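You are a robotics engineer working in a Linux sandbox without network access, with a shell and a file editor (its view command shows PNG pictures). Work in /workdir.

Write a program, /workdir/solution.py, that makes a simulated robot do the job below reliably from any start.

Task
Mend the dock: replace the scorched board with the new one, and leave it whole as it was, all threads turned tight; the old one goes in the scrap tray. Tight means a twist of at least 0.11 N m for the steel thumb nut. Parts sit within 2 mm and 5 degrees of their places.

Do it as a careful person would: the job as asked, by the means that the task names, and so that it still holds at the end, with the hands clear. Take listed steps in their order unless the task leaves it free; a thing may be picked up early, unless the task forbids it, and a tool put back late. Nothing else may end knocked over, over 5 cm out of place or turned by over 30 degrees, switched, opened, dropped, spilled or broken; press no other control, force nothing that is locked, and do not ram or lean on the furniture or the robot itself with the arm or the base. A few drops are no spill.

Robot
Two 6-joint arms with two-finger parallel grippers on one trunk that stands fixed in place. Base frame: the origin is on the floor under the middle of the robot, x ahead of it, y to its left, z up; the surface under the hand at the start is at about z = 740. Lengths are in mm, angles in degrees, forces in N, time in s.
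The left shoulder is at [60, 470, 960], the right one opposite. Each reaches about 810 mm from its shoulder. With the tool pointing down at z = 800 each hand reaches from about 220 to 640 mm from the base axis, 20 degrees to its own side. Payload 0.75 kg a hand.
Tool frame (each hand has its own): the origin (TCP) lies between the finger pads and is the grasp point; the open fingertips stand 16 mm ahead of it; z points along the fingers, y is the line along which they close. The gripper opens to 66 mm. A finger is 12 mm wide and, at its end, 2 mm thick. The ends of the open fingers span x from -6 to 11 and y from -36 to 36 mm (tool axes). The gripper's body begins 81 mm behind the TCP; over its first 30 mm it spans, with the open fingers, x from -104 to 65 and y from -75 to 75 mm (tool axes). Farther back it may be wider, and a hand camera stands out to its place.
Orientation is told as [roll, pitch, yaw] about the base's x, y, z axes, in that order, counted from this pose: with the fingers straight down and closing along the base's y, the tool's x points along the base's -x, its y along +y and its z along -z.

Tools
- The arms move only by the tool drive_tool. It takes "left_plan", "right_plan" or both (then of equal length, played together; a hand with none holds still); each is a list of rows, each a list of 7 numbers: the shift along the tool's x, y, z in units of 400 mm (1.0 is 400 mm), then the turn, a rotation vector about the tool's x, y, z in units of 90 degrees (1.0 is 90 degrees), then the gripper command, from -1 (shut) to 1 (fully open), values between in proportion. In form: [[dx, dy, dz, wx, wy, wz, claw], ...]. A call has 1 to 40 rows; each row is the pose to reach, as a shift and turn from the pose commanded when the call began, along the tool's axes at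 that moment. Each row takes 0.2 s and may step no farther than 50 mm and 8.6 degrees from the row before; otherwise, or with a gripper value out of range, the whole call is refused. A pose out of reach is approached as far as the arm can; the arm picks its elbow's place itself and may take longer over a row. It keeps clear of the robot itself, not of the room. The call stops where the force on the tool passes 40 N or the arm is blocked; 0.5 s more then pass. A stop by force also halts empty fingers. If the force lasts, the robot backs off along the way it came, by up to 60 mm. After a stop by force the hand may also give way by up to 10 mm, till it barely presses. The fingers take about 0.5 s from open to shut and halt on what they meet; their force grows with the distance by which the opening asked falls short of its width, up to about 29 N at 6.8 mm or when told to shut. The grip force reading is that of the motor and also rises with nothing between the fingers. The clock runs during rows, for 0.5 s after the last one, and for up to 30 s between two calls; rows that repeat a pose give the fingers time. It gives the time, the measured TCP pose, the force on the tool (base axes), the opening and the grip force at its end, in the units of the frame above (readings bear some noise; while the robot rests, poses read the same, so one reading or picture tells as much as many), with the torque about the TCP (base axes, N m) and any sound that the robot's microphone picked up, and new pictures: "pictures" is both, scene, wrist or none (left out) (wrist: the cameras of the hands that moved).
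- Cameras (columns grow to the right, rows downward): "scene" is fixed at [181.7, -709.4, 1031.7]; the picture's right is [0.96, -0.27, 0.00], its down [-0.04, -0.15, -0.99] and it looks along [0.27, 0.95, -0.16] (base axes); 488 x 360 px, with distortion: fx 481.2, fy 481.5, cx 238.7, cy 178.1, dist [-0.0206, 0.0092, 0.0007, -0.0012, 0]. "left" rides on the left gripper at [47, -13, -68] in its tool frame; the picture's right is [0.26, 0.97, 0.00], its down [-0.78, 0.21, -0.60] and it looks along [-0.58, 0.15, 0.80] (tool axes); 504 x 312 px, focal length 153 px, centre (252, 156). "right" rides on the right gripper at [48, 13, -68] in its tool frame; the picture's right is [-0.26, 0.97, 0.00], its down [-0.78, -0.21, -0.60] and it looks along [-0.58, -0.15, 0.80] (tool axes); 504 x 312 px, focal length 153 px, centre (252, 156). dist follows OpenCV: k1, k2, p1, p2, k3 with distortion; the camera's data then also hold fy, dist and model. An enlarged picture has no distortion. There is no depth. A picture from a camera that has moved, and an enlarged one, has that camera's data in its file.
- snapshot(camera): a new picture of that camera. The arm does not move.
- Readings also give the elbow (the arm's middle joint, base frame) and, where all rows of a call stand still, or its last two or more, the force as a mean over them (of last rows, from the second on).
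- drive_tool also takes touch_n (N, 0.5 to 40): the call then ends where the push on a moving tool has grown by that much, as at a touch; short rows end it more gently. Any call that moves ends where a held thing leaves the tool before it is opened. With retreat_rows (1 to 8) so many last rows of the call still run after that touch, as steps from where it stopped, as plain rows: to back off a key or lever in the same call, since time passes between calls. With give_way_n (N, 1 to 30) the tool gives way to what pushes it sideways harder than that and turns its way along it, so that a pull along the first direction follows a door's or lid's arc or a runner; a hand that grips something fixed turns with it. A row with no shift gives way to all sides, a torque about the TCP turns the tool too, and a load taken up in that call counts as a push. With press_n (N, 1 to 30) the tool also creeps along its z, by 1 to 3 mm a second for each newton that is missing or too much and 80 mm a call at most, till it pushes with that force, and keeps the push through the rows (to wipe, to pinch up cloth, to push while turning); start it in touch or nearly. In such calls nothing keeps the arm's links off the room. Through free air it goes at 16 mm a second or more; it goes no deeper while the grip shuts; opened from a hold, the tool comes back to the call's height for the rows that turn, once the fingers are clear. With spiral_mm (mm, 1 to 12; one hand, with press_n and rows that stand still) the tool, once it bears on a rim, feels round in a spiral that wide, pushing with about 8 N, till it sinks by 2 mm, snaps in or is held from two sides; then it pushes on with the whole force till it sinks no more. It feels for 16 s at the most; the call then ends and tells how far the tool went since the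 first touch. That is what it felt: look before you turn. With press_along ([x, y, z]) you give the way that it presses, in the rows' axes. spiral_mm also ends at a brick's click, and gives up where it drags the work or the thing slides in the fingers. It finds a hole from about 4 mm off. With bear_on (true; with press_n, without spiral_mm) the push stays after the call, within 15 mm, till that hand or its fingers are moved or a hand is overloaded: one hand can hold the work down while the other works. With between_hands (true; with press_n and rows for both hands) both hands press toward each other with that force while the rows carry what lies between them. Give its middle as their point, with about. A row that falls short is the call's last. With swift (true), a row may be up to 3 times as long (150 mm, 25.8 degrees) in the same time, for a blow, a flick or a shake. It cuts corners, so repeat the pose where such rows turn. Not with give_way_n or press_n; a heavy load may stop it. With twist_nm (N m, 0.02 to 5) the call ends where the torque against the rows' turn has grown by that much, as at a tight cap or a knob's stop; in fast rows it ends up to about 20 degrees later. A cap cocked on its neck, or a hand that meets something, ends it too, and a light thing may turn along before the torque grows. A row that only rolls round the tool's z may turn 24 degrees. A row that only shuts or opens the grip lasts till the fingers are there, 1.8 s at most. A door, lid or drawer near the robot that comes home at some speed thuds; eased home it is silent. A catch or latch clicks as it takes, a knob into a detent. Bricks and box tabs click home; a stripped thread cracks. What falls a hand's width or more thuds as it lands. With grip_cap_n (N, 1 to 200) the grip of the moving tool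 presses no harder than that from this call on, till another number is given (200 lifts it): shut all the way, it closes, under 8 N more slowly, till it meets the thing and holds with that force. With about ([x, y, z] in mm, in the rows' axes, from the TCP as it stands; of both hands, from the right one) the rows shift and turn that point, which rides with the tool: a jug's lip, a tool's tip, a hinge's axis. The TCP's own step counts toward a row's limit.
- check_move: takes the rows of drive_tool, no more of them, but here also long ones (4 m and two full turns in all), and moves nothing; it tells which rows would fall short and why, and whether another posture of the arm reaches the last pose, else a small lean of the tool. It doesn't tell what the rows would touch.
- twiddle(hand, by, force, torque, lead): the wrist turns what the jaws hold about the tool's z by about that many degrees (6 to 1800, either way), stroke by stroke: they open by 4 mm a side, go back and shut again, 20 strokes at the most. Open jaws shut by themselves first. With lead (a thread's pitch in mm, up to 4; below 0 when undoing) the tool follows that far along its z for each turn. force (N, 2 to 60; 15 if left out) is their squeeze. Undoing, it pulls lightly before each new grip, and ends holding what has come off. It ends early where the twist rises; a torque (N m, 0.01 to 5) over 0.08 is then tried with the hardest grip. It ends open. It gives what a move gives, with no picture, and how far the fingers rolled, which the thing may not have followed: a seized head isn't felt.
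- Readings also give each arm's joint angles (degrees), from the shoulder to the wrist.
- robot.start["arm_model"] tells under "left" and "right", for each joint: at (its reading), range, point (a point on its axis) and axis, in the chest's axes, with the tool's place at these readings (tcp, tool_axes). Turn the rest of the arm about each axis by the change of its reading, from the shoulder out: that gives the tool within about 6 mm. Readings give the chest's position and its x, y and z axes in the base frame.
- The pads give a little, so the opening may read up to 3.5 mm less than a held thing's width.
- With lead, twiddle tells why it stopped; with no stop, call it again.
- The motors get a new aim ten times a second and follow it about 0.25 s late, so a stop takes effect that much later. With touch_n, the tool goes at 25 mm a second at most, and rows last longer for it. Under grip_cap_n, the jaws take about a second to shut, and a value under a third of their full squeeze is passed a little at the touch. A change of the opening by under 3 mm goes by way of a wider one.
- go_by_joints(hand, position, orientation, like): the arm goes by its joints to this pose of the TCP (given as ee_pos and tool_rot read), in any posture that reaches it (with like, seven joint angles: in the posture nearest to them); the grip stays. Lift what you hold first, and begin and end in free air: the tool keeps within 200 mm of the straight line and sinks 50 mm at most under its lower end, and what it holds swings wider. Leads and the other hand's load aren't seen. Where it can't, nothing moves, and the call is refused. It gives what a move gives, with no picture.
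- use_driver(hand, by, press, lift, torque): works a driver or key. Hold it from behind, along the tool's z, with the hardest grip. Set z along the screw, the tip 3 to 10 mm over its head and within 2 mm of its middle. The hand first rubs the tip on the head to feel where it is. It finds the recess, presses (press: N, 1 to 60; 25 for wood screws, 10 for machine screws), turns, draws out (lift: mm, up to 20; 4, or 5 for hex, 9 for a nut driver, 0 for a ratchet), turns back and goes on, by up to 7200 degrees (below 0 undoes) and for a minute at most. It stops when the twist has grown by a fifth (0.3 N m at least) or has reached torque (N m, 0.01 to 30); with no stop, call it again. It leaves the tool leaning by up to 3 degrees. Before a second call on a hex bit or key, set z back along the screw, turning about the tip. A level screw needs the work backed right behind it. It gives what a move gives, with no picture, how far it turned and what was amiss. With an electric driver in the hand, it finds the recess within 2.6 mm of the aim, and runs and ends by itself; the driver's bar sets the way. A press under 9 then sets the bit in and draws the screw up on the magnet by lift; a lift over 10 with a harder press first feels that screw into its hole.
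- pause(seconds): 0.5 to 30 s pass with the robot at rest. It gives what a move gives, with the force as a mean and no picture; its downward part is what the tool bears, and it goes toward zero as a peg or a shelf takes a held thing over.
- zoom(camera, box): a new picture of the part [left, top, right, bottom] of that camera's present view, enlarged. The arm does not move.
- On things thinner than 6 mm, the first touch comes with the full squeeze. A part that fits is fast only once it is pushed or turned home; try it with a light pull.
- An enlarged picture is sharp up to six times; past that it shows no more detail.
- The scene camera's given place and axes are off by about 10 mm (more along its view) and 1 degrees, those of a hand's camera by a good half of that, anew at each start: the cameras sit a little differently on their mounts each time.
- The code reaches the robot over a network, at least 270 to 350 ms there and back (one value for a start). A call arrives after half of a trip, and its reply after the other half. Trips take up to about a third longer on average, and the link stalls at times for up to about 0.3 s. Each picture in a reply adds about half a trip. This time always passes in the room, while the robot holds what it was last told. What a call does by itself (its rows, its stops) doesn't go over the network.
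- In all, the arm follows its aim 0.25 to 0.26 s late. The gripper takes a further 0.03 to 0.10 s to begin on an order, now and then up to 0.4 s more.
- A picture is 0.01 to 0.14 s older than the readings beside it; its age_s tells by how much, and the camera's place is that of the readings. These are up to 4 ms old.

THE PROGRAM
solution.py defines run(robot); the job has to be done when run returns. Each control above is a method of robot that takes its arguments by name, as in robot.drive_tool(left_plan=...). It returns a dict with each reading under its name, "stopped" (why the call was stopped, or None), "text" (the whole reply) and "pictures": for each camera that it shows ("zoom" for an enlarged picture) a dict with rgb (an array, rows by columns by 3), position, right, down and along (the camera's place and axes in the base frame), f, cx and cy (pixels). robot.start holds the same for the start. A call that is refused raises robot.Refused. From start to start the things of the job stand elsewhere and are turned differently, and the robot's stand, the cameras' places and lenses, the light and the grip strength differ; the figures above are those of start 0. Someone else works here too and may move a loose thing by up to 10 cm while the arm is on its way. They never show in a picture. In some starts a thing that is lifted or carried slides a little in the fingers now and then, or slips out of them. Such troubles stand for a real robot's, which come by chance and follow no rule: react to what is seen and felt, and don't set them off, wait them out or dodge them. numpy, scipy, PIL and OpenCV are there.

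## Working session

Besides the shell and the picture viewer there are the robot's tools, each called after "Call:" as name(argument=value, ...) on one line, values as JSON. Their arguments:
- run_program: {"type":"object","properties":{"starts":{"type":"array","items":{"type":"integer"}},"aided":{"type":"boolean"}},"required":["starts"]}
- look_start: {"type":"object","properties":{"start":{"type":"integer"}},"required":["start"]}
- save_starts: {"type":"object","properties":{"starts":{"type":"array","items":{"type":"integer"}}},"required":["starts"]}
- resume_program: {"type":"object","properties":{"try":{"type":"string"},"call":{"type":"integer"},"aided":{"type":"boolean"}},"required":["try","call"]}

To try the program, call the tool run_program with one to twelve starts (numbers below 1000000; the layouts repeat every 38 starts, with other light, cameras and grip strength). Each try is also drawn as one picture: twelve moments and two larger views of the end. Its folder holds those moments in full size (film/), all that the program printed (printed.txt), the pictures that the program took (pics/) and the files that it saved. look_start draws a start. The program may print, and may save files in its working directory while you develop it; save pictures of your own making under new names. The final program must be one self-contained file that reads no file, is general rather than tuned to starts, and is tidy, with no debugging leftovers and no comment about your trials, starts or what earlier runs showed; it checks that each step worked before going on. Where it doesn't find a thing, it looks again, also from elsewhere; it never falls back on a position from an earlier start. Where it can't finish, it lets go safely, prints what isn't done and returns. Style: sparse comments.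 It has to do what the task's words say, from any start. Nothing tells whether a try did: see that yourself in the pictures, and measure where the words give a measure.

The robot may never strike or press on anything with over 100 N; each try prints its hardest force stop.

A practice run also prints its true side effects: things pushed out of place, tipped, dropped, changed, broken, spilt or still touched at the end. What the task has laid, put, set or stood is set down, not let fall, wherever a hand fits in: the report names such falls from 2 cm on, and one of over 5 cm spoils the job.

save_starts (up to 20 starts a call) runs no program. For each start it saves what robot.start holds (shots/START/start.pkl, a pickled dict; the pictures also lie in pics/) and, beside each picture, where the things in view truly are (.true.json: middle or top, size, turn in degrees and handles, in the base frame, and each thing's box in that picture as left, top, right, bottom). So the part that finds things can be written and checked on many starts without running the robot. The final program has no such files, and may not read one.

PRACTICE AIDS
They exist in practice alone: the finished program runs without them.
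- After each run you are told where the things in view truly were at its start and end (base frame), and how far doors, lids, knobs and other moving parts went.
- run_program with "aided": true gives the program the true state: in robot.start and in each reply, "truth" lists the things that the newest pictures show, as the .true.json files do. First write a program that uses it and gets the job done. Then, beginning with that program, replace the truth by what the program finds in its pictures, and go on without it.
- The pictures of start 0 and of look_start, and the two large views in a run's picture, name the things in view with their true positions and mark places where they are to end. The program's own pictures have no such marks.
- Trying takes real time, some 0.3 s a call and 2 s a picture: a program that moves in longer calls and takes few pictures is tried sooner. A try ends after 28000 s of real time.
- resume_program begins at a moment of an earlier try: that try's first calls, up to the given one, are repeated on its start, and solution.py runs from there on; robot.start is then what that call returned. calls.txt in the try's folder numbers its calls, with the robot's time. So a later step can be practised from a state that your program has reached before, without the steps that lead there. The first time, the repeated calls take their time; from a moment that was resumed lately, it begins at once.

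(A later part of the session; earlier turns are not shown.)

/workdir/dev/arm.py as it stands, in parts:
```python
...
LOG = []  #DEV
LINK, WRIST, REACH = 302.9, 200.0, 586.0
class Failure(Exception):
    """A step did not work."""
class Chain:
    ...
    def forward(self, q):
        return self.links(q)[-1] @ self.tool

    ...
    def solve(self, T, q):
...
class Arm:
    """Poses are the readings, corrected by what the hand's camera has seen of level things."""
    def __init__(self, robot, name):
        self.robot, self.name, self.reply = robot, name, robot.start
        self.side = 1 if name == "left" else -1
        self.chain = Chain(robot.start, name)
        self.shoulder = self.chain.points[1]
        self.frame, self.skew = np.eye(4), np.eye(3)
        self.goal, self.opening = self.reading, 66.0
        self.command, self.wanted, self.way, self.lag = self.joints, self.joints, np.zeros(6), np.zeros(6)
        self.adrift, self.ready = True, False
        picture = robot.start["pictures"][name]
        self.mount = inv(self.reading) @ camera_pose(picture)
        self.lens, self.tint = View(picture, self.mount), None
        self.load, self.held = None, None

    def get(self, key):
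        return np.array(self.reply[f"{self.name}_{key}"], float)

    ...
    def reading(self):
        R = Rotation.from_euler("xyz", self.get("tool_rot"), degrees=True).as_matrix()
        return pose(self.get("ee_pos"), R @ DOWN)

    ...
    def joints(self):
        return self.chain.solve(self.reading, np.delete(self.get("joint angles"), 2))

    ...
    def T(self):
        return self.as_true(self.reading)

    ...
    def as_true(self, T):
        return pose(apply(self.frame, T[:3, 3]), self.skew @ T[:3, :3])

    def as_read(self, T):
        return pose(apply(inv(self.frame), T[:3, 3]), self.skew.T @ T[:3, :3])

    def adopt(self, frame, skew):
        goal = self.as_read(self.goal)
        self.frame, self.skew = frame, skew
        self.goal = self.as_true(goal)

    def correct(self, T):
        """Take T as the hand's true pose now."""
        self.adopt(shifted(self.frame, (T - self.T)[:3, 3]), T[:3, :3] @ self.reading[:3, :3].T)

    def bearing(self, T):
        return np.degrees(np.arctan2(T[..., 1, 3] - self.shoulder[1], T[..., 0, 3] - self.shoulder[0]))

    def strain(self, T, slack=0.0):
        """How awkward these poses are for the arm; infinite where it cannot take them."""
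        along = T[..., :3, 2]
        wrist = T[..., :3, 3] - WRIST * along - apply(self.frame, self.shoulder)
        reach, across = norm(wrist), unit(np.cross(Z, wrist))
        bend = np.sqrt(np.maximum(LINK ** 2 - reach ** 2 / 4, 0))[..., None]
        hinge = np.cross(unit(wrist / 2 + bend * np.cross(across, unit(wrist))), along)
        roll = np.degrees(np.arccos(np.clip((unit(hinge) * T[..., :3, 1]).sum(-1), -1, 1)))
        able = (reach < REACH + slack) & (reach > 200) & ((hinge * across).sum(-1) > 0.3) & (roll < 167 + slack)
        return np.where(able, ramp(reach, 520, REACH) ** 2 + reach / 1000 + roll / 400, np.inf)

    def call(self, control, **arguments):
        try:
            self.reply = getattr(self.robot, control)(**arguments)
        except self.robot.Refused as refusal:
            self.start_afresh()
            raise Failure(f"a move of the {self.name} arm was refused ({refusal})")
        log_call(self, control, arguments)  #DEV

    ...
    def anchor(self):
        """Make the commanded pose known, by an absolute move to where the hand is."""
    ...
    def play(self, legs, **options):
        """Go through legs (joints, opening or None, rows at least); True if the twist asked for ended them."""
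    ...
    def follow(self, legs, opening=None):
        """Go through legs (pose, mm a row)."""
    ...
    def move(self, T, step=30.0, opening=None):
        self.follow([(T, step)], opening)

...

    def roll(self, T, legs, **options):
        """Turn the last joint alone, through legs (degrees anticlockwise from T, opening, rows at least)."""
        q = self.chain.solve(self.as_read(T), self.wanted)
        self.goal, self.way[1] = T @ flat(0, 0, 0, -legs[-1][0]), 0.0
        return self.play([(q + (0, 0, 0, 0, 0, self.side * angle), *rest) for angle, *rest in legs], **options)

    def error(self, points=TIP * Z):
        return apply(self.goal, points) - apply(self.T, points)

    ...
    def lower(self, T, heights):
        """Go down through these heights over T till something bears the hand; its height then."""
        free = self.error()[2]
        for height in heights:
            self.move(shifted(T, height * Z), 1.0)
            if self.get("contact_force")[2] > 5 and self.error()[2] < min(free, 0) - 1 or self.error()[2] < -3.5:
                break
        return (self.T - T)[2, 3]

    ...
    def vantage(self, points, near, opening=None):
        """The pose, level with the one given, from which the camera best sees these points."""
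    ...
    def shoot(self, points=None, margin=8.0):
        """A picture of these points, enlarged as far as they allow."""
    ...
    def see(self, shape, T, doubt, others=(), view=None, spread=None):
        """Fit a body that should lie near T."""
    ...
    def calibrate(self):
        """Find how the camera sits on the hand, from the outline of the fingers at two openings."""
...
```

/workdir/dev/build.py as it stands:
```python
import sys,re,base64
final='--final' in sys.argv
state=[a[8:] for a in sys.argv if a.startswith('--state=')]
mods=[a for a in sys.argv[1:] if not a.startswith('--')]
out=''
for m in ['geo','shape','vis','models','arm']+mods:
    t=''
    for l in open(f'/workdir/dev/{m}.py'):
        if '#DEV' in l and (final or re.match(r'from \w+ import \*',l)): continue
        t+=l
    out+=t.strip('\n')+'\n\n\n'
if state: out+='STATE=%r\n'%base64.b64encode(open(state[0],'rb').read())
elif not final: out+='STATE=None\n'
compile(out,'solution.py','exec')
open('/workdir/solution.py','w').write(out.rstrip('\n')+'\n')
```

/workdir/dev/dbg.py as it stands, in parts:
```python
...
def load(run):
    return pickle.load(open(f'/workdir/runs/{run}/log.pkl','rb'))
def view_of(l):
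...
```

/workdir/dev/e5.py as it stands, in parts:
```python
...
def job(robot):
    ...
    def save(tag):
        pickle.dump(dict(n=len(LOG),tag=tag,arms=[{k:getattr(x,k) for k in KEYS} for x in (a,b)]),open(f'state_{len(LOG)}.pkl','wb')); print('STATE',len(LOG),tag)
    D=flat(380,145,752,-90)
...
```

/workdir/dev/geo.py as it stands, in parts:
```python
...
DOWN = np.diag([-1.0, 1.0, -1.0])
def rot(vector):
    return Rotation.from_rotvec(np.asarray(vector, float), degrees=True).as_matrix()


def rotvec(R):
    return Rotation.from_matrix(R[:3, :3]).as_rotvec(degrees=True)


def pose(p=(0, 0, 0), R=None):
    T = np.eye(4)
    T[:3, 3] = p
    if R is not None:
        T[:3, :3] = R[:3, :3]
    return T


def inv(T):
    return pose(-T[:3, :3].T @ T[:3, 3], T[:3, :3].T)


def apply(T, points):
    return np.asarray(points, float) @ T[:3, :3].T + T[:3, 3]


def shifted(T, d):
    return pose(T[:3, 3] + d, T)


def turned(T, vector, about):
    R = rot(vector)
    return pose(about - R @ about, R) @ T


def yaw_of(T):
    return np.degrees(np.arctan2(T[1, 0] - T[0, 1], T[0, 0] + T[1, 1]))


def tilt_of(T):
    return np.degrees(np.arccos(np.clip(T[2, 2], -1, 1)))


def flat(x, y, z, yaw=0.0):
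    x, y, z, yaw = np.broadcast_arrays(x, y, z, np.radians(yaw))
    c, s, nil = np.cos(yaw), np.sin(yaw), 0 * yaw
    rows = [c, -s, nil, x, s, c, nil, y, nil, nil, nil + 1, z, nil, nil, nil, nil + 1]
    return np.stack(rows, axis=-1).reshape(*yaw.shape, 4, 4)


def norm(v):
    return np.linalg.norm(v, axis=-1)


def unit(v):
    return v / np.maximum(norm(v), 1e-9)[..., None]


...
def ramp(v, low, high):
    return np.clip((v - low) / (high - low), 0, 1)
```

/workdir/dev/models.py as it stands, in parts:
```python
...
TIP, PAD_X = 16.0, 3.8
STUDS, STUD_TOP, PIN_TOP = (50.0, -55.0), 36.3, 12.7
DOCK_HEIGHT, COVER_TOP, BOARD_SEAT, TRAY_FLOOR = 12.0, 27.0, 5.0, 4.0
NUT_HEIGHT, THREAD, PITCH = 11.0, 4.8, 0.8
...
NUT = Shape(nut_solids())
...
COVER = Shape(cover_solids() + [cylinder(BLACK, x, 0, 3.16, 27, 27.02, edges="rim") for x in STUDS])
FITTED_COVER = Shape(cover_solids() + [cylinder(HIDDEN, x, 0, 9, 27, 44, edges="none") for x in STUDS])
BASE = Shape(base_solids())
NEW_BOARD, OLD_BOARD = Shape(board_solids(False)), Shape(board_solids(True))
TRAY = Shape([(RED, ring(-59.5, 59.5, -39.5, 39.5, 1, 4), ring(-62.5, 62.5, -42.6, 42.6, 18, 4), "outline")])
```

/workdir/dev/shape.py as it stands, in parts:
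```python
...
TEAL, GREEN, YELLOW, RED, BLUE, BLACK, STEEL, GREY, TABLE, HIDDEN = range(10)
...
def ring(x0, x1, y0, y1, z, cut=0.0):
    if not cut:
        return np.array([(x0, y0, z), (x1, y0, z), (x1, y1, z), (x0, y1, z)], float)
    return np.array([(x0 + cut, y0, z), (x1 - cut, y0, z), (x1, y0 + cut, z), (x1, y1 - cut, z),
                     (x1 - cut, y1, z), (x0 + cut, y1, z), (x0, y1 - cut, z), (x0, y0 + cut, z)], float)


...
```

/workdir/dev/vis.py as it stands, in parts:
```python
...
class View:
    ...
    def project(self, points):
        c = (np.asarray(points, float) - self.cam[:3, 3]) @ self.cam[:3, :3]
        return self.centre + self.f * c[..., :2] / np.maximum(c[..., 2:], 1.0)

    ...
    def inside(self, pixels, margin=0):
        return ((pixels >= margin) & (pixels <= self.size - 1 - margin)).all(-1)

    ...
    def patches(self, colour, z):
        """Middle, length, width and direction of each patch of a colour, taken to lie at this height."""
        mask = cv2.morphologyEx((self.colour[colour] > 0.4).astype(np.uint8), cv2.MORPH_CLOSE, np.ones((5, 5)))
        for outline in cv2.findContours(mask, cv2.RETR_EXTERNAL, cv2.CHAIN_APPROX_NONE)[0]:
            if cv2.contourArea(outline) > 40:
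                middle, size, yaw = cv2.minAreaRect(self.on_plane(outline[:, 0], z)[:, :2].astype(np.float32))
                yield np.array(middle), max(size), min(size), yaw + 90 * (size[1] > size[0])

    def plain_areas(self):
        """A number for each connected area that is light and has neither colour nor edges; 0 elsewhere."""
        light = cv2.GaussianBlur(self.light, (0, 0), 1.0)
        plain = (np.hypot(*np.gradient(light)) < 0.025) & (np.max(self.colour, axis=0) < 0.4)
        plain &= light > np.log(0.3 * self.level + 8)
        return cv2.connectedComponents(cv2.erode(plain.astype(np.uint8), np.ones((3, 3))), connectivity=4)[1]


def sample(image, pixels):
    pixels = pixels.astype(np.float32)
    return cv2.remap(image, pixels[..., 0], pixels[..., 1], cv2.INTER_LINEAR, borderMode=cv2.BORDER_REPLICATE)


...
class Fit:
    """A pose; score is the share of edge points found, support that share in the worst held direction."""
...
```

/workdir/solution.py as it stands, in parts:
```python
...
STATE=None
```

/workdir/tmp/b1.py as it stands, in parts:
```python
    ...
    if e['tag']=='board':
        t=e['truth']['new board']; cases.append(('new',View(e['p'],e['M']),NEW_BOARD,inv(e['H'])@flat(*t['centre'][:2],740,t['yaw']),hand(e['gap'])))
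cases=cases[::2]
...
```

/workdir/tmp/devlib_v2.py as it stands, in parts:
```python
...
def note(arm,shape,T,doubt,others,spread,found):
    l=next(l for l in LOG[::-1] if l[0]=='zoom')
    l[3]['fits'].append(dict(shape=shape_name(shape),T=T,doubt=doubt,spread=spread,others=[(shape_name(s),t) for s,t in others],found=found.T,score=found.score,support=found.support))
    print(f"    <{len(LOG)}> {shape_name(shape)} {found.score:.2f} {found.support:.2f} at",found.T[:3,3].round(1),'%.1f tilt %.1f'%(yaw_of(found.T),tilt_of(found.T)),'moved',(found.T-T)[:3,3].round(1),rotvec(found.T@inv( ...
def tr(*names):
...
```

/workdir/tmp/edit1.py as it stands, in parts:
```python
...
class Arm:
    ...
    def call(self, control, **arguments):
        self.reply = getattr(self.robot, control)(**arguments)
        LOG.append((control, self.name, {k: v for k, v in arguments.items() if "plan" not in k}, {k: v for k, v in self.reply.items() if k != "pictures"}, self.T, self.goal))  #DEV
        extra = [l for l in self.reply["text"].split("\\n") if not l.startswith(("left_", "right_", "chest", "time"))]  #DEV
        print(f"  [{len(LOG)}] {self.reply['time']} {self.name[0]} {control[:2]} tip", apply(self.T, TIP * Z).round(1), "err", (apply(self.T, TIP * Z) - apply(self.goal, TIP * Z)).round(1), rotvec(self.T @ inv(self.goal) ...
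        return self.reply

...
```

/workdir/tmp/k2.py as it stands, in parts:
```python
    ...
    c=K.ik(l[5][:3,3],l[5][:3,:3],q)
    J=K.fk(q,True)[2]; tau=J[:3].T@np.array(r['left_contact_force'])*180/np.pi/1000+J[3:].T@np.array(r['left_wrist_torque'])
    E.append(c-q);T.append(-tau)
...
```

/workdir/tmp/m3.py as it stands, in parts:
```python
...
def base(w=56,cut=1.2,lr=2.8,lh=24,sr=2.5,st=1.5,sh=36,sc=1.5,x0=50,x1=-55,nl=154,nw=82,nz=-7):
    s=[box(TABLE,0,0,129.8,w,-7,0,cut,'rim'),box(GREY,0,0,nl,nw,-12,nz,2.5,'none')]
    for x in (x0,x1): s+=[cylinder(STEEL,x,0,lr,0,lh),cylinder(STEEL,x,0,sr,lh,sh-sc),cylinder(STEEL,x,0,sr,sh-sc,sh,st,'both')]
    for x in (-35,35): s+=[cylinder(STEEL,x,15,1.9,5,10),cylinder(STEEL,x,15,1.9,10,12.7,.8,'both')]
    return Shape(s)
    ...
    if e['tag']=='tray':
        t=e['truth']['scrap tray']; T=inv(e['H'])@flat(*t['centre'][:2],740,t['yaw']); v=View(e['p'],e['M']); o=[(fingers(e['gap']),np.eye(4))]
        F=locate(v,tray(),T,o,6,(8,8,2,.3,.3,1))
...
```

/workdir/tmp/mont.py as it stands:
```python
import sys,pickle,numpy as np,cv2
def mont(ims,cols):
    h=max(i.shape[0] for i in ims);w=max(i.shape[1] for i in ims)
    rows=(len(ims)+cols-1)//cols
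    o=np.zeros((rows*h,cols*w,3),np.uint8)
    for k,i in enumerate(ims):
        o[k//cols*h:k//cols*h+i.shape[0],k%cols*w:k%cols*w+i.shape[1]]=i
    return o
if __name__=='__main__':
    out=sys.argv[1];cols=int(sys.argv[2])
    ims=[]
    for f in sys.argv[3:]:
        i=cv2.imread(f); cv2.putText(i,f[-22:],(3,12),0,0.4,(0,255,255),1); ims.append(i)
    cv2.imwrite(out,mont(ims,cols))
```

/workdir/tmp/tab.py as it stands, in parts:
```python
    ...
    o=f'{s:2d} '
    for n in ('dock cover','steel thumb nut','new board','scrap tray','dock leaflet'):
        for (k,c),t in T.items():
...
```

```bash
cd /workdir/dev; python3 - <<'EOF'
s=open('arm.py').read()
old=s[s.index("    def bearing"):s.index("    def call")]
new='''    def bearing(self, T):
        away = T[..., :3, 3] - apply(self.frame, self.shoulder)
        return np.degrees(np.arctan2(away[..., 1], away[..., 0]))

    def strain(self, T, slack=0.0):
        """How awkward these poses are for the arm; infinite where it cannot take them."""
        closing, along = T[..., :3, 1] @ self.skew, T[..., :3, 2] @ self.skew
        wrist = apply(inv(self.frame), T[..., :3, 3]) - WRIST * along - self.shoulder
        reach, across = norm(wrist), unit(np.cross(Z, wrist))
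        bend = np.sqrt(np.maximum(LINK ** 2 - reach ** 2 / 4, 0))[..., None]
        hinge = np.cross(unit(wrist / 2 + bend * np.cross(across, unit(wrist))), along)
        roll = np.degrees(np.arccos(np.clip((unit(hinge) * closing).sum(-1), -1, 1)))
        able = (reach < REACH + slack) & (reach > 200) & ((hinge * across).sum(-1) > 0.3) & (roll < 165 + slack)
        return np.where(able, ramp(reach, 520, REACH) ** 2 + reach / 1000 + roll / 400, np.inf)

'''
s=s.replace(old,new)
old=s[s.index("    def roll"):s.index("    def error")]
new='''    def roll(self, T, angle, opening, rate=23.0, **options):
        """Set the fingers, then turn the last joint alone till the hand is so far anticlockwise from T."""
        end = self.chain.solve(self.as_read(T), self.wanted)
        end[5] = np.clip(end[5] + self.side * angle, -173, 173)
        start = np.r_[end[:5], self.wanted[5]]
        self.goal, self.way[1] = self.as_true(self.chain.forward(end)), 0.0
        return self.play([(start, opening, 1), (end, opening, max(1, abs(end - start)[5] / rate))], **options)

'''
s=s.replace(old,new)
open('arm.py','w').write(s)
EOF
cat > scene.py <<'EOF'
from arm import *  #DEV
# ---------------------------------------------------------------- where things are

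TABLE_TOP, CARRY = 740.0, 810.0
ROUGH, FINE = np.array([12, 12, 6, 1.5, 1.5, 5]), np.array([4, 4, 2, 0.4, 0.4, 1.5])
CELL = 4.0
CELLS = np.stack(np.meshgrid(np.arange(150, 750, CELL), np.arange(-400, 460, CELL), TABLE_TOP, indexing="ij"), -1)[:, :, 0]


class Part:
    """size is length, width and height; outline the height at which its colour shows."""

    def __init__(self, name, shape, colour, size, outline=0.0, seat=None):
        self.name, self.shape, self.colour, self.size, self.outline = name, shape, colour, size, outline
        self.seat, self.fitted, self.T = seat, seat is not None, None
        self.round = size[0] == size[1]

    def area(self, T, margin=0.0, z=None):
        x, y = ((s / 2 + margin) * np.linspace(-1, 1, 7) for s in self.size[:2])
        return apply(T, [(a, b, self.outline if z is None else z) for a in x for b in y])

    def covers(self, T, points, margin=0.0):
        return (np.abs(apply(inv(T), points)[..., :2]) < np.divide(self.size[:2], 2) + margin).all(-1)


class Scene:
    """What the cameras of the hands have found out; one arm at a time is over the table."""

    def __init__(self, robot):
        self.arms, self.arm = [Arm(robot, "right"), Arm(robot, "left")], None
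        self.base = Part("dock base", BASE, None, (130, 56, STUD_TOP), 0, np.eye(4))
        self.cover = Part("cover", COVER, TEAL, (130, 56, 33), 22, np.eye(4))
        self.old = Part("scorched board", OLD_BOARD, GREEN, (82, 42, 15), 1.6, pose(BOARD_SEAT * Z))
        self.new = Part("new board", NEW_BOARD, GREEN, (82, 42, 15), 1.6, pose(BOARD_SEAT * Z))
        self.tray = Part("scrap tray", TRAY, RED, (125, 85, 20), 15)
        self.nuts = [Part("thumb nut", NUT, None, (15, 15, NUT_HEIGHT), 5, pose((x, 0, COVER_TOP))) for x in STUDS]
        self.parts = [self.base, self.cover, self.old, self.new, self.tray, *self.nuts]
        self.new.fitted = False
        self.free = np.zeros(CELLS.shape[:2], bool)

    @property
    def face(self):
        return self.cover if self.cover.fitted else self.base

    def put_dock(self, T):
        for part in self.parts:
            if part.fitted:
                part.T = T @ part.seat

    def resting(self, but=None):
        return [p for p in self.parts if p.T is not None and p is not but and p is not self.arm.load]

    def around(self, part):
        return [(p.shape, p.T) for p in self.resting(part)
                if norm((p.T - part.T)[:3, 3]) < 130 and not (p.fitted and p.colour == GREEN and self.cover.fitted)]

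    def park(self, arm):
        if arm.adrift:
            arm.anchor()
        arm.lag[:] = 0
        arm.move(pose((280, arm.side * 400, 980), DOWN), 70, 66)

    def use(self, arm):
        if self.arm not in (None, arm):
            self.park(self.arm)
        self.arm = arm

    def aloft(self, T):
        """This pose of the hand, raised till the fingers and what they hold clear everything."""
        low = apply(T, TIP * Z)[2] - 8
        if self.arm.load:
            low = self.arm.load.area(T @ self.arm.held, z=0)[:, 2].min()
        return shifted(T, max(0.0, CARRY - low) * Z)

    def rise(self):
        arm = self.arm
        top = self.aloft(arm.goal)
        climb = (top - arm.goal)[2, 3]
        if climb > 3:
            arm.follow([(shifted(arm.goal, min(climb / 2, 20) * Z), 4), (top, 8)])
        if arm.adrift:
            arm.anchor()

    def travel(self, T, opening=None):
        self.rise()
        self.arm.lag[:] = 0
        self.arm.move(self.aloft(T), 20 if self.arm.load else 50, opening)

    def look(self, part, doubt, least=0.65):
        """Find a level part near its known place, and take the hand's height and slant from it."""
        arm = self.arm
        if part.round or part is self.tray:
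            doubt = doubt * (1, 1, 0.3, 0.03, 0.03, 0.01 if part.round else 1)
        shape = FITTED_COVER if part is self.cover and part.fitted else part.shape
        found = arm.see(shape, part.T, doubt, self.around(part))
        if found.merit < least or tilt_of(found.T) > 2 + 2 * doubt[3]:
            return False
        level = flat(*found.T[:2, 3], part.T[2, 3], yaw_of(found.T))
        hand = level @ inv(found.T) @ arm.T
        back = (arm.T - hand)[:3, 3] * (1, 1, 0)
        arm.correct(shifted(hand, back))
        part.T = shifted(level, back)
        if part is self.face:
            self.put_dock(part.T)
            arm.at_dock = arm.frame, arm.skew
        return True

    def visit(self, part, near, opening=None):
        """Look at a part from beside this pose of the hand; False if it is no longer there."""
        near = self.aloft(near)
        near[2, 3] = max(near[2, 3], part.T[2, 3] + part.outline + 0.6 * part.size[0])
        self.travel(self.arm.vantage(part.area(part.T, 10), near, opening), opening)
        return self.look(part, ROUGH) or self.look(part, ROUGH * 2)

    def spot(self, part, view):
        """Pick a part out of a wide view, wherever it is."""
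        z = TABLE_TOP + (DOCK_HEIGHT if part.fitted else 0)
        best, eye = Fit(None), view.cam[:3, 3]
        for middle, length, width, yaw in view.patches(part.colour, z + part.outline):
            if not (0.7 < length / part.size[0] < 1.45 and 0.6 < width / part.size[1] < 1.9):
                continue
            close = self.arm.shoot(part.area(flat(*middle, z, yaw), 22), 4)
            for flip in (0, 180):
                found = self.arm.see(part.shape, flat(*middle, z, yaw + flip), (10, 10, 10, 3, 3, 10), (), close,
                                     (40, 40, 40, 5, 5, 20))
                if part.colour == GREEN:
                    tape = sample(close.colour[YELLOW], close.project(apply(found.T, ring(-4, 4, -6, 6, 15)))[None])
                    if (tape.mean() > 0.5) != (part is self.new):
                        continue
                if tilt_of(found.T) < 14:
                    best = max(best, found, key=lambda f: f.merit)
        if best.merit < 0.65:
            return False
        where = eye + (best.T[:3, 3] - eye) * (z - eye[2]) / (best.T[2, 3] - eye[2])
        part.T = flat(*where, yaw_of(best.T))
        if part.fitted:
            self.put_dock(part.T)
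        return True

    def overviews(self, arm, more=False):
        self.use(arm)
        places = [(290, 130, 0, 0), (430, 130, 0, 14)]
        if more:
            places += [(380, 280, -80, 0), (380, 120, -80, 10), (240, 250, 0, 0), (480, 250, 0, 22)]
        for x, y, yaw, lean in places:
            self.travel(flat(x, arm.side * y, 1020, arm.side * yaw) @ pose(R=rot(-lean * Y) @ DOWN), 66)
            yield arm.shoot()

    def find(self, part):
        for arm in sorted(self.arms, key=lambda a: a is not self.arm):
            if any(self.spot(part, view) for view in self.overviews(arm, more=True)):
                return
        raise Failure(f"the {part.name} is nowhere to be seen")

    def register(self, arm):
        """Lay the arm's frame on the dock's, from three views of it."""
        known, cover = self.base.T if any(a.at_dock for a in self.arms) else None, self.cover
        lean = np.clip((norm((cover.T[:3, 3] - arm.shoulder)[:2]) - 520) / 5, 0, 28)
        over = flat(*cover.T[:3, 3], arm.bearing(cover.T))
        seen, read = [], []
        for shift in ((0, 0, 215), (0, -45, 125), (0, 45, 125), (0, 0, 105)):
            near = over @ pose((0, 0, shift[2]), rot(-lean * Y) @ DOWN)
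            near = arm.vantage(cover.area(cover.T, 10), near, 66)
            self.travel(turned(near, shift[1] / 9 * Z, arm.shoulder), 66)
            if not seen:
                self.spot(cover, arm.shoot())
            if self.look(cover, ROUGH if seen else np.array([12, 12, 25, 6, 6, 6])):
                seen.append(inv(cover.T) @ arm.T)
                read.append(arm.reading[:3, 3])
        if len(seen) < 3:
            raise Failure("the dock could not be made out")
        true, read = np.array(seen)[:, :3, 3], np.array(read)
        turn = pose(R=Rotation.align_vectors(true - true.mean(0), read - read.mean(0))[0].as_matrix())
        self.put_dock(flat(*cover.T[:3, 3], -yaw_of(turn)) if known is None else known)
        arm.adopt(self.base.T @ turn, arm.skew)
        arm.correct(self.base.T @ seen[-1])
        arm.at_dock = arm.frame, arm.skew
        print("    registered", rotvec(arm.frame), "skew", rotvec(arm.skew), "offset", (arm.T - arm.reading)[:3, 3], "left", (apply(arm.frame, read) - apply(self.base.T, true)).round(1).tolist())  #DEV

    def table_in(self, view, seed):
        """The cells that this view shows as bare table, of one piece with the seed."""
        pixels = view.project(CELLS)
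        column, row = np.rint(np.clip(pixels, 0, view.size - 1)).astype(int).transpose(2, 0, 1)
        area = view.plain_areas()[row, column] * view.inside(pixels)
        votes = np.bincount(area[seed], minlength=2)[1:]
        return (area == votes.argmax() + 1) & (votes.max() > 30)

    def survey(self):
        for arm in self.arms[::-1]:
            self.park(arm)
        for arm in self.arms:
            self.use(arm)
            for y in (240, 120, 0):
                self.travel(pose((340, arm.side * y, 860), DOWN))
                if arm.calibrate():
                    break
            if self.cover.T is None:
                self.find(self.cover)
                self.use(arm)
            self.register(arm)
            for view in self.overviews(arm):
                self.free |= self.table_in(view, self.free | self.base.covers(self.base.T, CELLS, 60))
                for part in (self.tray, self.new):
                    if part.T is None or part.T[1, 3] * arm.side > 0:
                        self.spot(part, view)
        for part in (self.tray, self.new):
            if part.T is None:
                self.find(part)

    def spots(self, part, yaws):
        """Poses for a part on bare table, and how little each is to be liked."""
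        free = self.free.copy()
        for other in self.resting(part):
            free &= ~other.covers(other.T, CELLS, (38, 16) if other is self.base else 5)
        room = cv2.distanceTransform(np.pad(free, 1).astype(np.uint8), cv2.DIST_L2, 5)[1:-1, 1:-1] * CELL
        cells = CELLS[::4, ::4][room[::4, ::4] > 25]
        poses = flat(*cells.T[:, :, None], np.asarray(yaws)).reshape(-1, 4, 4)
        spine = np.linspace(-0.5, 0.5, 3) * (part.size[0] - part.size[1])
        probes = poses[:, None, :2, 3] + spine[:, None] * poses[:, None, :2, 0]
        index = np.clip(np.rint((probes - CELLS[0, 0, :2]) / CELL).astype(int), 0, np.subtract(room.shape, 1))
        margin = room[index[..., 0], index[..., 1]].min(1) - max(0.7 * part.size[1], 20)
        cost = 2 * ramp(margin, 40, 10) + norm((poses - self.base.T)[:, :3, 3]) / 400
        return poses[margin > 10], cost[margin > 10]
EOF
cat > devlib.py <<'EOF'
from scene import *  #DEV
import pickle,base64
np.set_printoptions(precision=2,suppress=True,linewidth=200)
KEYS='frame skew goal opening lag command wanted way mount tint adrift at_dock held'.split()
TRUTH=[[]]
class Shim:
    def __init__(s,robot,start): s.robot,s.start=robot,start
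    def __getattr__(s,k): return getattr(s.robot,k)
def log_call(self,control,arguments):
    r=self.reply
    LOG.append((control,self.name,{k:v for k,v in arguments.items() if "plan" not in k},{k:v for k,v in r.items() if k!="pictures"},self.T,self.goal,dict(wanted=self.wanted,command=self.command,way=self.way.copy(),lag=self.lag.copy(),reading=self.reading)))
    if r.get('truth'): TRUTH[0]=r['truth']
    extra=[l.replace('; the commanded pose is now the measured one','') for l in r["text"].split("\n") if not l.startswith(("left_","right_","chest","time")) and "joints allow" not in l]
    f=lambda v:'('+' '.join('%.1f'%x for x in v)+')'
    say(f"  [{len(LOG)}] {r['time']} {self.name[0]}",f(apply(self.T,TIP*Z)),"e"+f(-self.error()),f(rotvec(self.T@inv(self.goal))),"F"+f(self.get("contact_force")),"Tz",self.get("wrist_torque")[2],"q7",self.get("joint angles")[6],"gap",self.gap,*extra)
def log_zoom(self,reply):
    if reply.get('truth'): TRUTH[0]=reply['truth']
    p=dict(reply['pictures']['zoom']); p['rgb']=cv2.imencode('.png',np.ascontiguousarray(p['rgb']))[1]
    LOG.append(("zoom",self.name,p,dict(mount=self.mount,gap=self.gap,tint=self.tint,truth=reply.get("truth"),reading=self.reading,fits=[]),self.T,self.goal))
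_out=[]
def say(*a):
    if not _out: _out.append(open('trace.txt','w'))
    _print(*a,file=_out[0],flush=True)
_print=print
def print(*a):
    say(*a)
    if not str(a[0]).startswith('  '): _print(*a)
def restore(robot,cls):
    if not STATE: return cls(robot),0
    st=pickle.loads(base64.b64decode(STATE))
    j=cls(Shim(robot,st['start'])); LOG.extend([('old',)]*st['n'])
    for x,d in zip(j.arms,st['arms']): x.__dict__.update(d)
    for x,d in zip(j.parts,st['parts']): x.__dict__.update(d)
    j.arm=j.arms[st['arm']]; j.free=st['free']
    return j,st['step']
def save(j,step):
    robot=j.arms[0].robot
    start={k:v for k,v in robot.start.items() if k!='pictures'}; start['pictures']={k:{**robot.start['pictures'][k],'rgb':np.zeros((312,504,3),np.uint8)} for k in ('left','right')}
    pickle.dump(dict(n=len(LOG),step=step,start=start,arm=j.arms.index(j.arm),free=j.free,parts=[{k:getattr(p,k) for k in ('T','seat','fitted')} for p in j.parts],
        arms=[{**{k:getattr(x,k) for k in KEYS},'reply':{k:v for k,v in x.reply.items() if k!='pictures'}} for x in j.arms]),open(f'state_{len(LOG)}.pkl','wb')); say('STATE',len(LOG),step,j.arm.reply['time']); tr()
def dump(): pickle.dump(LOG,open('log.pkl','wb'))
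def shape_name(s):
    return next((k for k,v in globals().items() if v is s),'?')
def note(arm,shape,T,doubt,others,spread,found):
    l=next(l for l in LOG[::-1] if l[0]=='zoom')
    l[3]['fits'].append(dict(shape=shape_name(shape),T=T,doubt=doubt,spread=spread,others=[(shape_name(s),t) for s,t in others],found=found.T,score=found.score,support=found.support))
    f=lambda v:'('+' '.join('%.1f'%x for x in v)+')'
    say(f"    <{len(LOG)}> {shape_name(shape)} {found.score:.2f} {found.support:.2f} at",f(found.T[:3,3]),'%.1f tilt %.1f'%(yaw_of(found.T),tilt_of(found.T)),'moved',f((found.T-T)[:3,3]),f(rotvec(found.T@inv(T))))
def tr():
    if TRUTH[0]: say('      TRUE',*['%s(%d %d %d;%d,%s)'%(t['name'].replace('dock ','')[:3],*t['centre'],t['yaw'],t.get('tilt')) for t in TRUTH[0] if 'centre' in t and any(n in t['name'] for n in ('nut','board','tray','base','cover'))])
EOF
sed -i 's/self.adrift, self.ready = True, False/self.adrift, self.at_dock = True, None/' arm.py
sed -i "s/'models','arm'\]/'models','arm','scene']/" build.py
cat > e16.py <<'EOF'
def run(robot):
    j,_=restore(robot,Scene)
    try:
        j.survey(); save(j,1)
        print([(p.name,p.T[:2,3].round(),round(yaw_of(p.T))) for p in (j.base,j.new,j.tray)])
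    finally: dump()
EOF
python3 - <<'EOF'
s=open('dbg.py').read()
s=s.replace("""    return pickle.load(open(f'/workdir/runs/{run}/log.pkl','rb'))""","""    L=pickle.load(open(f'/workdir/runs/{run}/log.pkl','rb'))
    for l in L:
        if l[0]=='zoom' and l[2]['rgb'].ndim<3: l[2]['rgb']=cv2.imdecode(l[2]['rgb'],1)
    return L""")
open('dbg.py','w').write(s)
EOF
python3 build.py devlib e16; df -h /workdir | tail -1
```

```text
/dev/vda        252G  2.1G   80G   3% /
```

Call:
run_program(starts=[0,9,19,22])

```text
start 0: the program ran to its end; ended at 69 s after 58 calls; force stops 0; side effects: none; picture: runs/024_start0/film.png
truly, at the start (base frame, mm): new board middle [465.0, -90.0, 748.0], turned -156.0 degrees; dock cover middle [380.0, 45.0, 768.0], turned -90.0 degrees; steel thumb nut middle [380.0, 100.0, 784.0], turned -90.0 degrees; steel thumb nut middle [380.0, -5.0, 784.0], turned -90.0 degrees; scrap tray top [405.0, 204.0, 744.0], turned 13.0 degrees; scrap tray middle [405.0, 204.0, 750.0], turned 13.0 degrees; dock base middle [380.0, 45.0, 766.0], turned -90.0 degrees; dock leaflet middle [655.0, -64.0, 873.0], turned -95.0 degrees; middle frame middle [490.0, -480.0, 751.0], turned -92.0 degrees
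truly, at the end (base frame, mm): new board middle [465.0, -90.0, 748.0], turned -156.0 degrees; dock cover middle [380.0, 45.0, 768.0], turned -90.0 degrees; steel thumb nut middle [380.0, 100.0, 784.0], turned -90.0 degrees; steel thumb nut middle [380.0, -5.0, 784.0], turned -90.0 degrees; scrap tray top [405.0, 204.0, 744.0], turned 13.0 degrees; scrap tray middle [405.0, 204.0, 750.0], turned 13.0 degrees; dock base middle [380.0, 45.0, 766.0], turned -90.0 degrees; middle frame middle [490.0, -480.0, 751.0], turned -92.0 degrees; dock leaflet middle [655.0, -64.0, 873.0], turned -95.0 degrees; screen unit middle [620.0, -490.0, 746.0], turned -88.0 degrees; back shell middle [495.0, -700.0, 763.0], turned -90.0 degrees
[('dock base', array([377.,  49.]), -90), ('new board', array([464., -85.]), -155), ('scrap tray', array([400., 211.]), -167)]

start 9: the program ran to its end; ended at 72 s after 56 calls; force stops 0; side effects: none; picture: runs/024_start9/film.png
truly, at the start (base frame, mm): new board middle [320.0, 12.0, 748.0], turned 143.0 degrees; dock cover middle [480.0, -55.0, 768.0], turned -90.0 degrees; steel thumb nut middle [480.0, 0.0, 784.0], turned -90.0 degrees; steel thumb nut middle [480.0, -105.0, 784.0], turned -90.0 degrees; scrap tray top [609.0, 37.0, 744.0], turned -77.0 degrees; dock base middle [480.0, -55.0, 766.0], turned -90.0 degrees; scrap tray middle [609.0, 37.0, 750.0], turned -77.0 degrees
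truly, at the end (base frame, mm): new board middle [320.0, 12.0, 748.0], turned 143.0 degrees; dock cover middle [480.0, -55.0, 768.0], turned -90.0 degrees; steel thumb nut middle [480.0, 0.0, 784.0], turned -90.0 degrees; steel thumb nut middle [480.0, -105.0, 784.0], turned -90.0 degrees; scrap tray top [609.0, 37.0, 744.0], turned -77.0 degrees; dock base middle [480.0, -55.0, 766.0], turned -90.0 degrees; scrap tray middle [609.0, 37.0, 750.0], turned -77.0 degrees; middle frame middle [590.0, -580.0, 751.0], turned -92.0 degrees
[('dock base', array([481., -55.]), -90), ('new board', array([345.,  29.]), 143), ('scrap tray', array([624.,  44.]), -75)]

start 19: the program crashed; ended at 38 s after 28 calls; force stops 0; side effects: none; picture: runs/024_start19/film.png
truly, at the start (base frame, mm): new board middle [470.0, -49.0, 748.0], turned 99.0 degrees; dock cover middle [530.0, 95.0, 768.0], turned -90.0 degrees; steel thumb nut middle [530.0, 150.0, 784.0], turned -90.0 degrees; steel thumb nut middle [530.0, 45.0, 784.0], turned -90.0 degrees; scrap tray top [403.0, 148.0, 744.0], turned -130.0 degrees; scrap tray middle [403.0, 148.0, 750.0], turned -130.0 degrees; dock base middle [530.0, 95.0, 766.0], turned -90.0 degrees
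truly, at the end (base frame, mm): new board middle [470.0, -49.0, 748.0], turned 99.0 degrees; dock cover middle [530.0, 95.0, 768.0], turned -90.0 degrees; steel thumb nut middle [530.0, 150.0, 784.0], turned -90.0 degrees; steel thumb nut middle [530.0, 45.0, 784.0], turned -90.0 degrees; scrap tray top [403.0, 148.0, 744.0], turned -130.0 degrees; dock leaflet middle [783.0, -9.0, 873.0], turned -90.0 degrees; dock base middle [530.0, 95.0, 766.0], turned -90.0 degrees; scrap tray middle [403.0, 148.0, 750.0], turned -130.0 degrees; middle frame middle [640.0, -430.0, 751.0], turned -92.0 degrees; screen unit middle [770.0, -440.0, 746.0], turned -88.0 degrees
Traceback (most recent call last):
  File "solution.py", line 1035, in run
    j.survey(); save(j,1)
    ~~~~~~~~^^
  File "solution.py", line 955, in survey
    self.register(arm)
    ~~~~~~~~~~~~~^^^^^
  File "solution.py", line 926, in register
    raise Failure("the dock could not be made out")
<run_path>.Failure: the dock could not be made out

start 22: the program ran to its end; ended at 68 s after 54 calls; force stops 0; side effects: none; picture: runs/024_start22/film.png
truly, at the start (base frame, mm): new board middle [344.0, -220.0, 748.0], turned -118.0 degrees; dock cover middle [430.0, -55.0, 768.0], turned -90.0 degrees; steel thumb nut middle [430.0, 0.0, 784.0], turned -90.0 degrees; steel thumb nut middle [430.0, -105.0, 784.0], turned -90.0 degrees; scrap tray top [573.0, 86.0, 744.0], turned -81.0 degrees; dock base middle [430.0, -55.0, 766.0], turned -90.0 degrees; scrap tray middle [573.0, 86.0, 750.0], turned -81.0 degrees
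truly, at the end (base frame, mm): new board middle [344.0, -220.0, 748.0], turned -118.0 degrees; dock cover middle [430.0, -55.0, 768.0], turned -90.0 degrees; steel thumb nut middle [430.0, 0.0, 784.0], turned -90.0 degrees; steel thumb nut middle [430.0, -105.0, 784.0], turned -90.0 degrees; scrap tray top [573.0, 86.0, 744.0], turned -81.0 degrees; scrap tray middle [573.0, 86.0, 750.0], turned -81.0 degrees; dock base middle [430.0, -55.0, 766.0], turned -90.0 degrees; middle frame middle [540.0, -580.0, 751.0], turned -92.0 degrees
[('dock base', array([429., -54.]), -90), ('new board', array([ 349., -220.]), -118), ('scrap tray', array([577.,  86.]), 100)]
```

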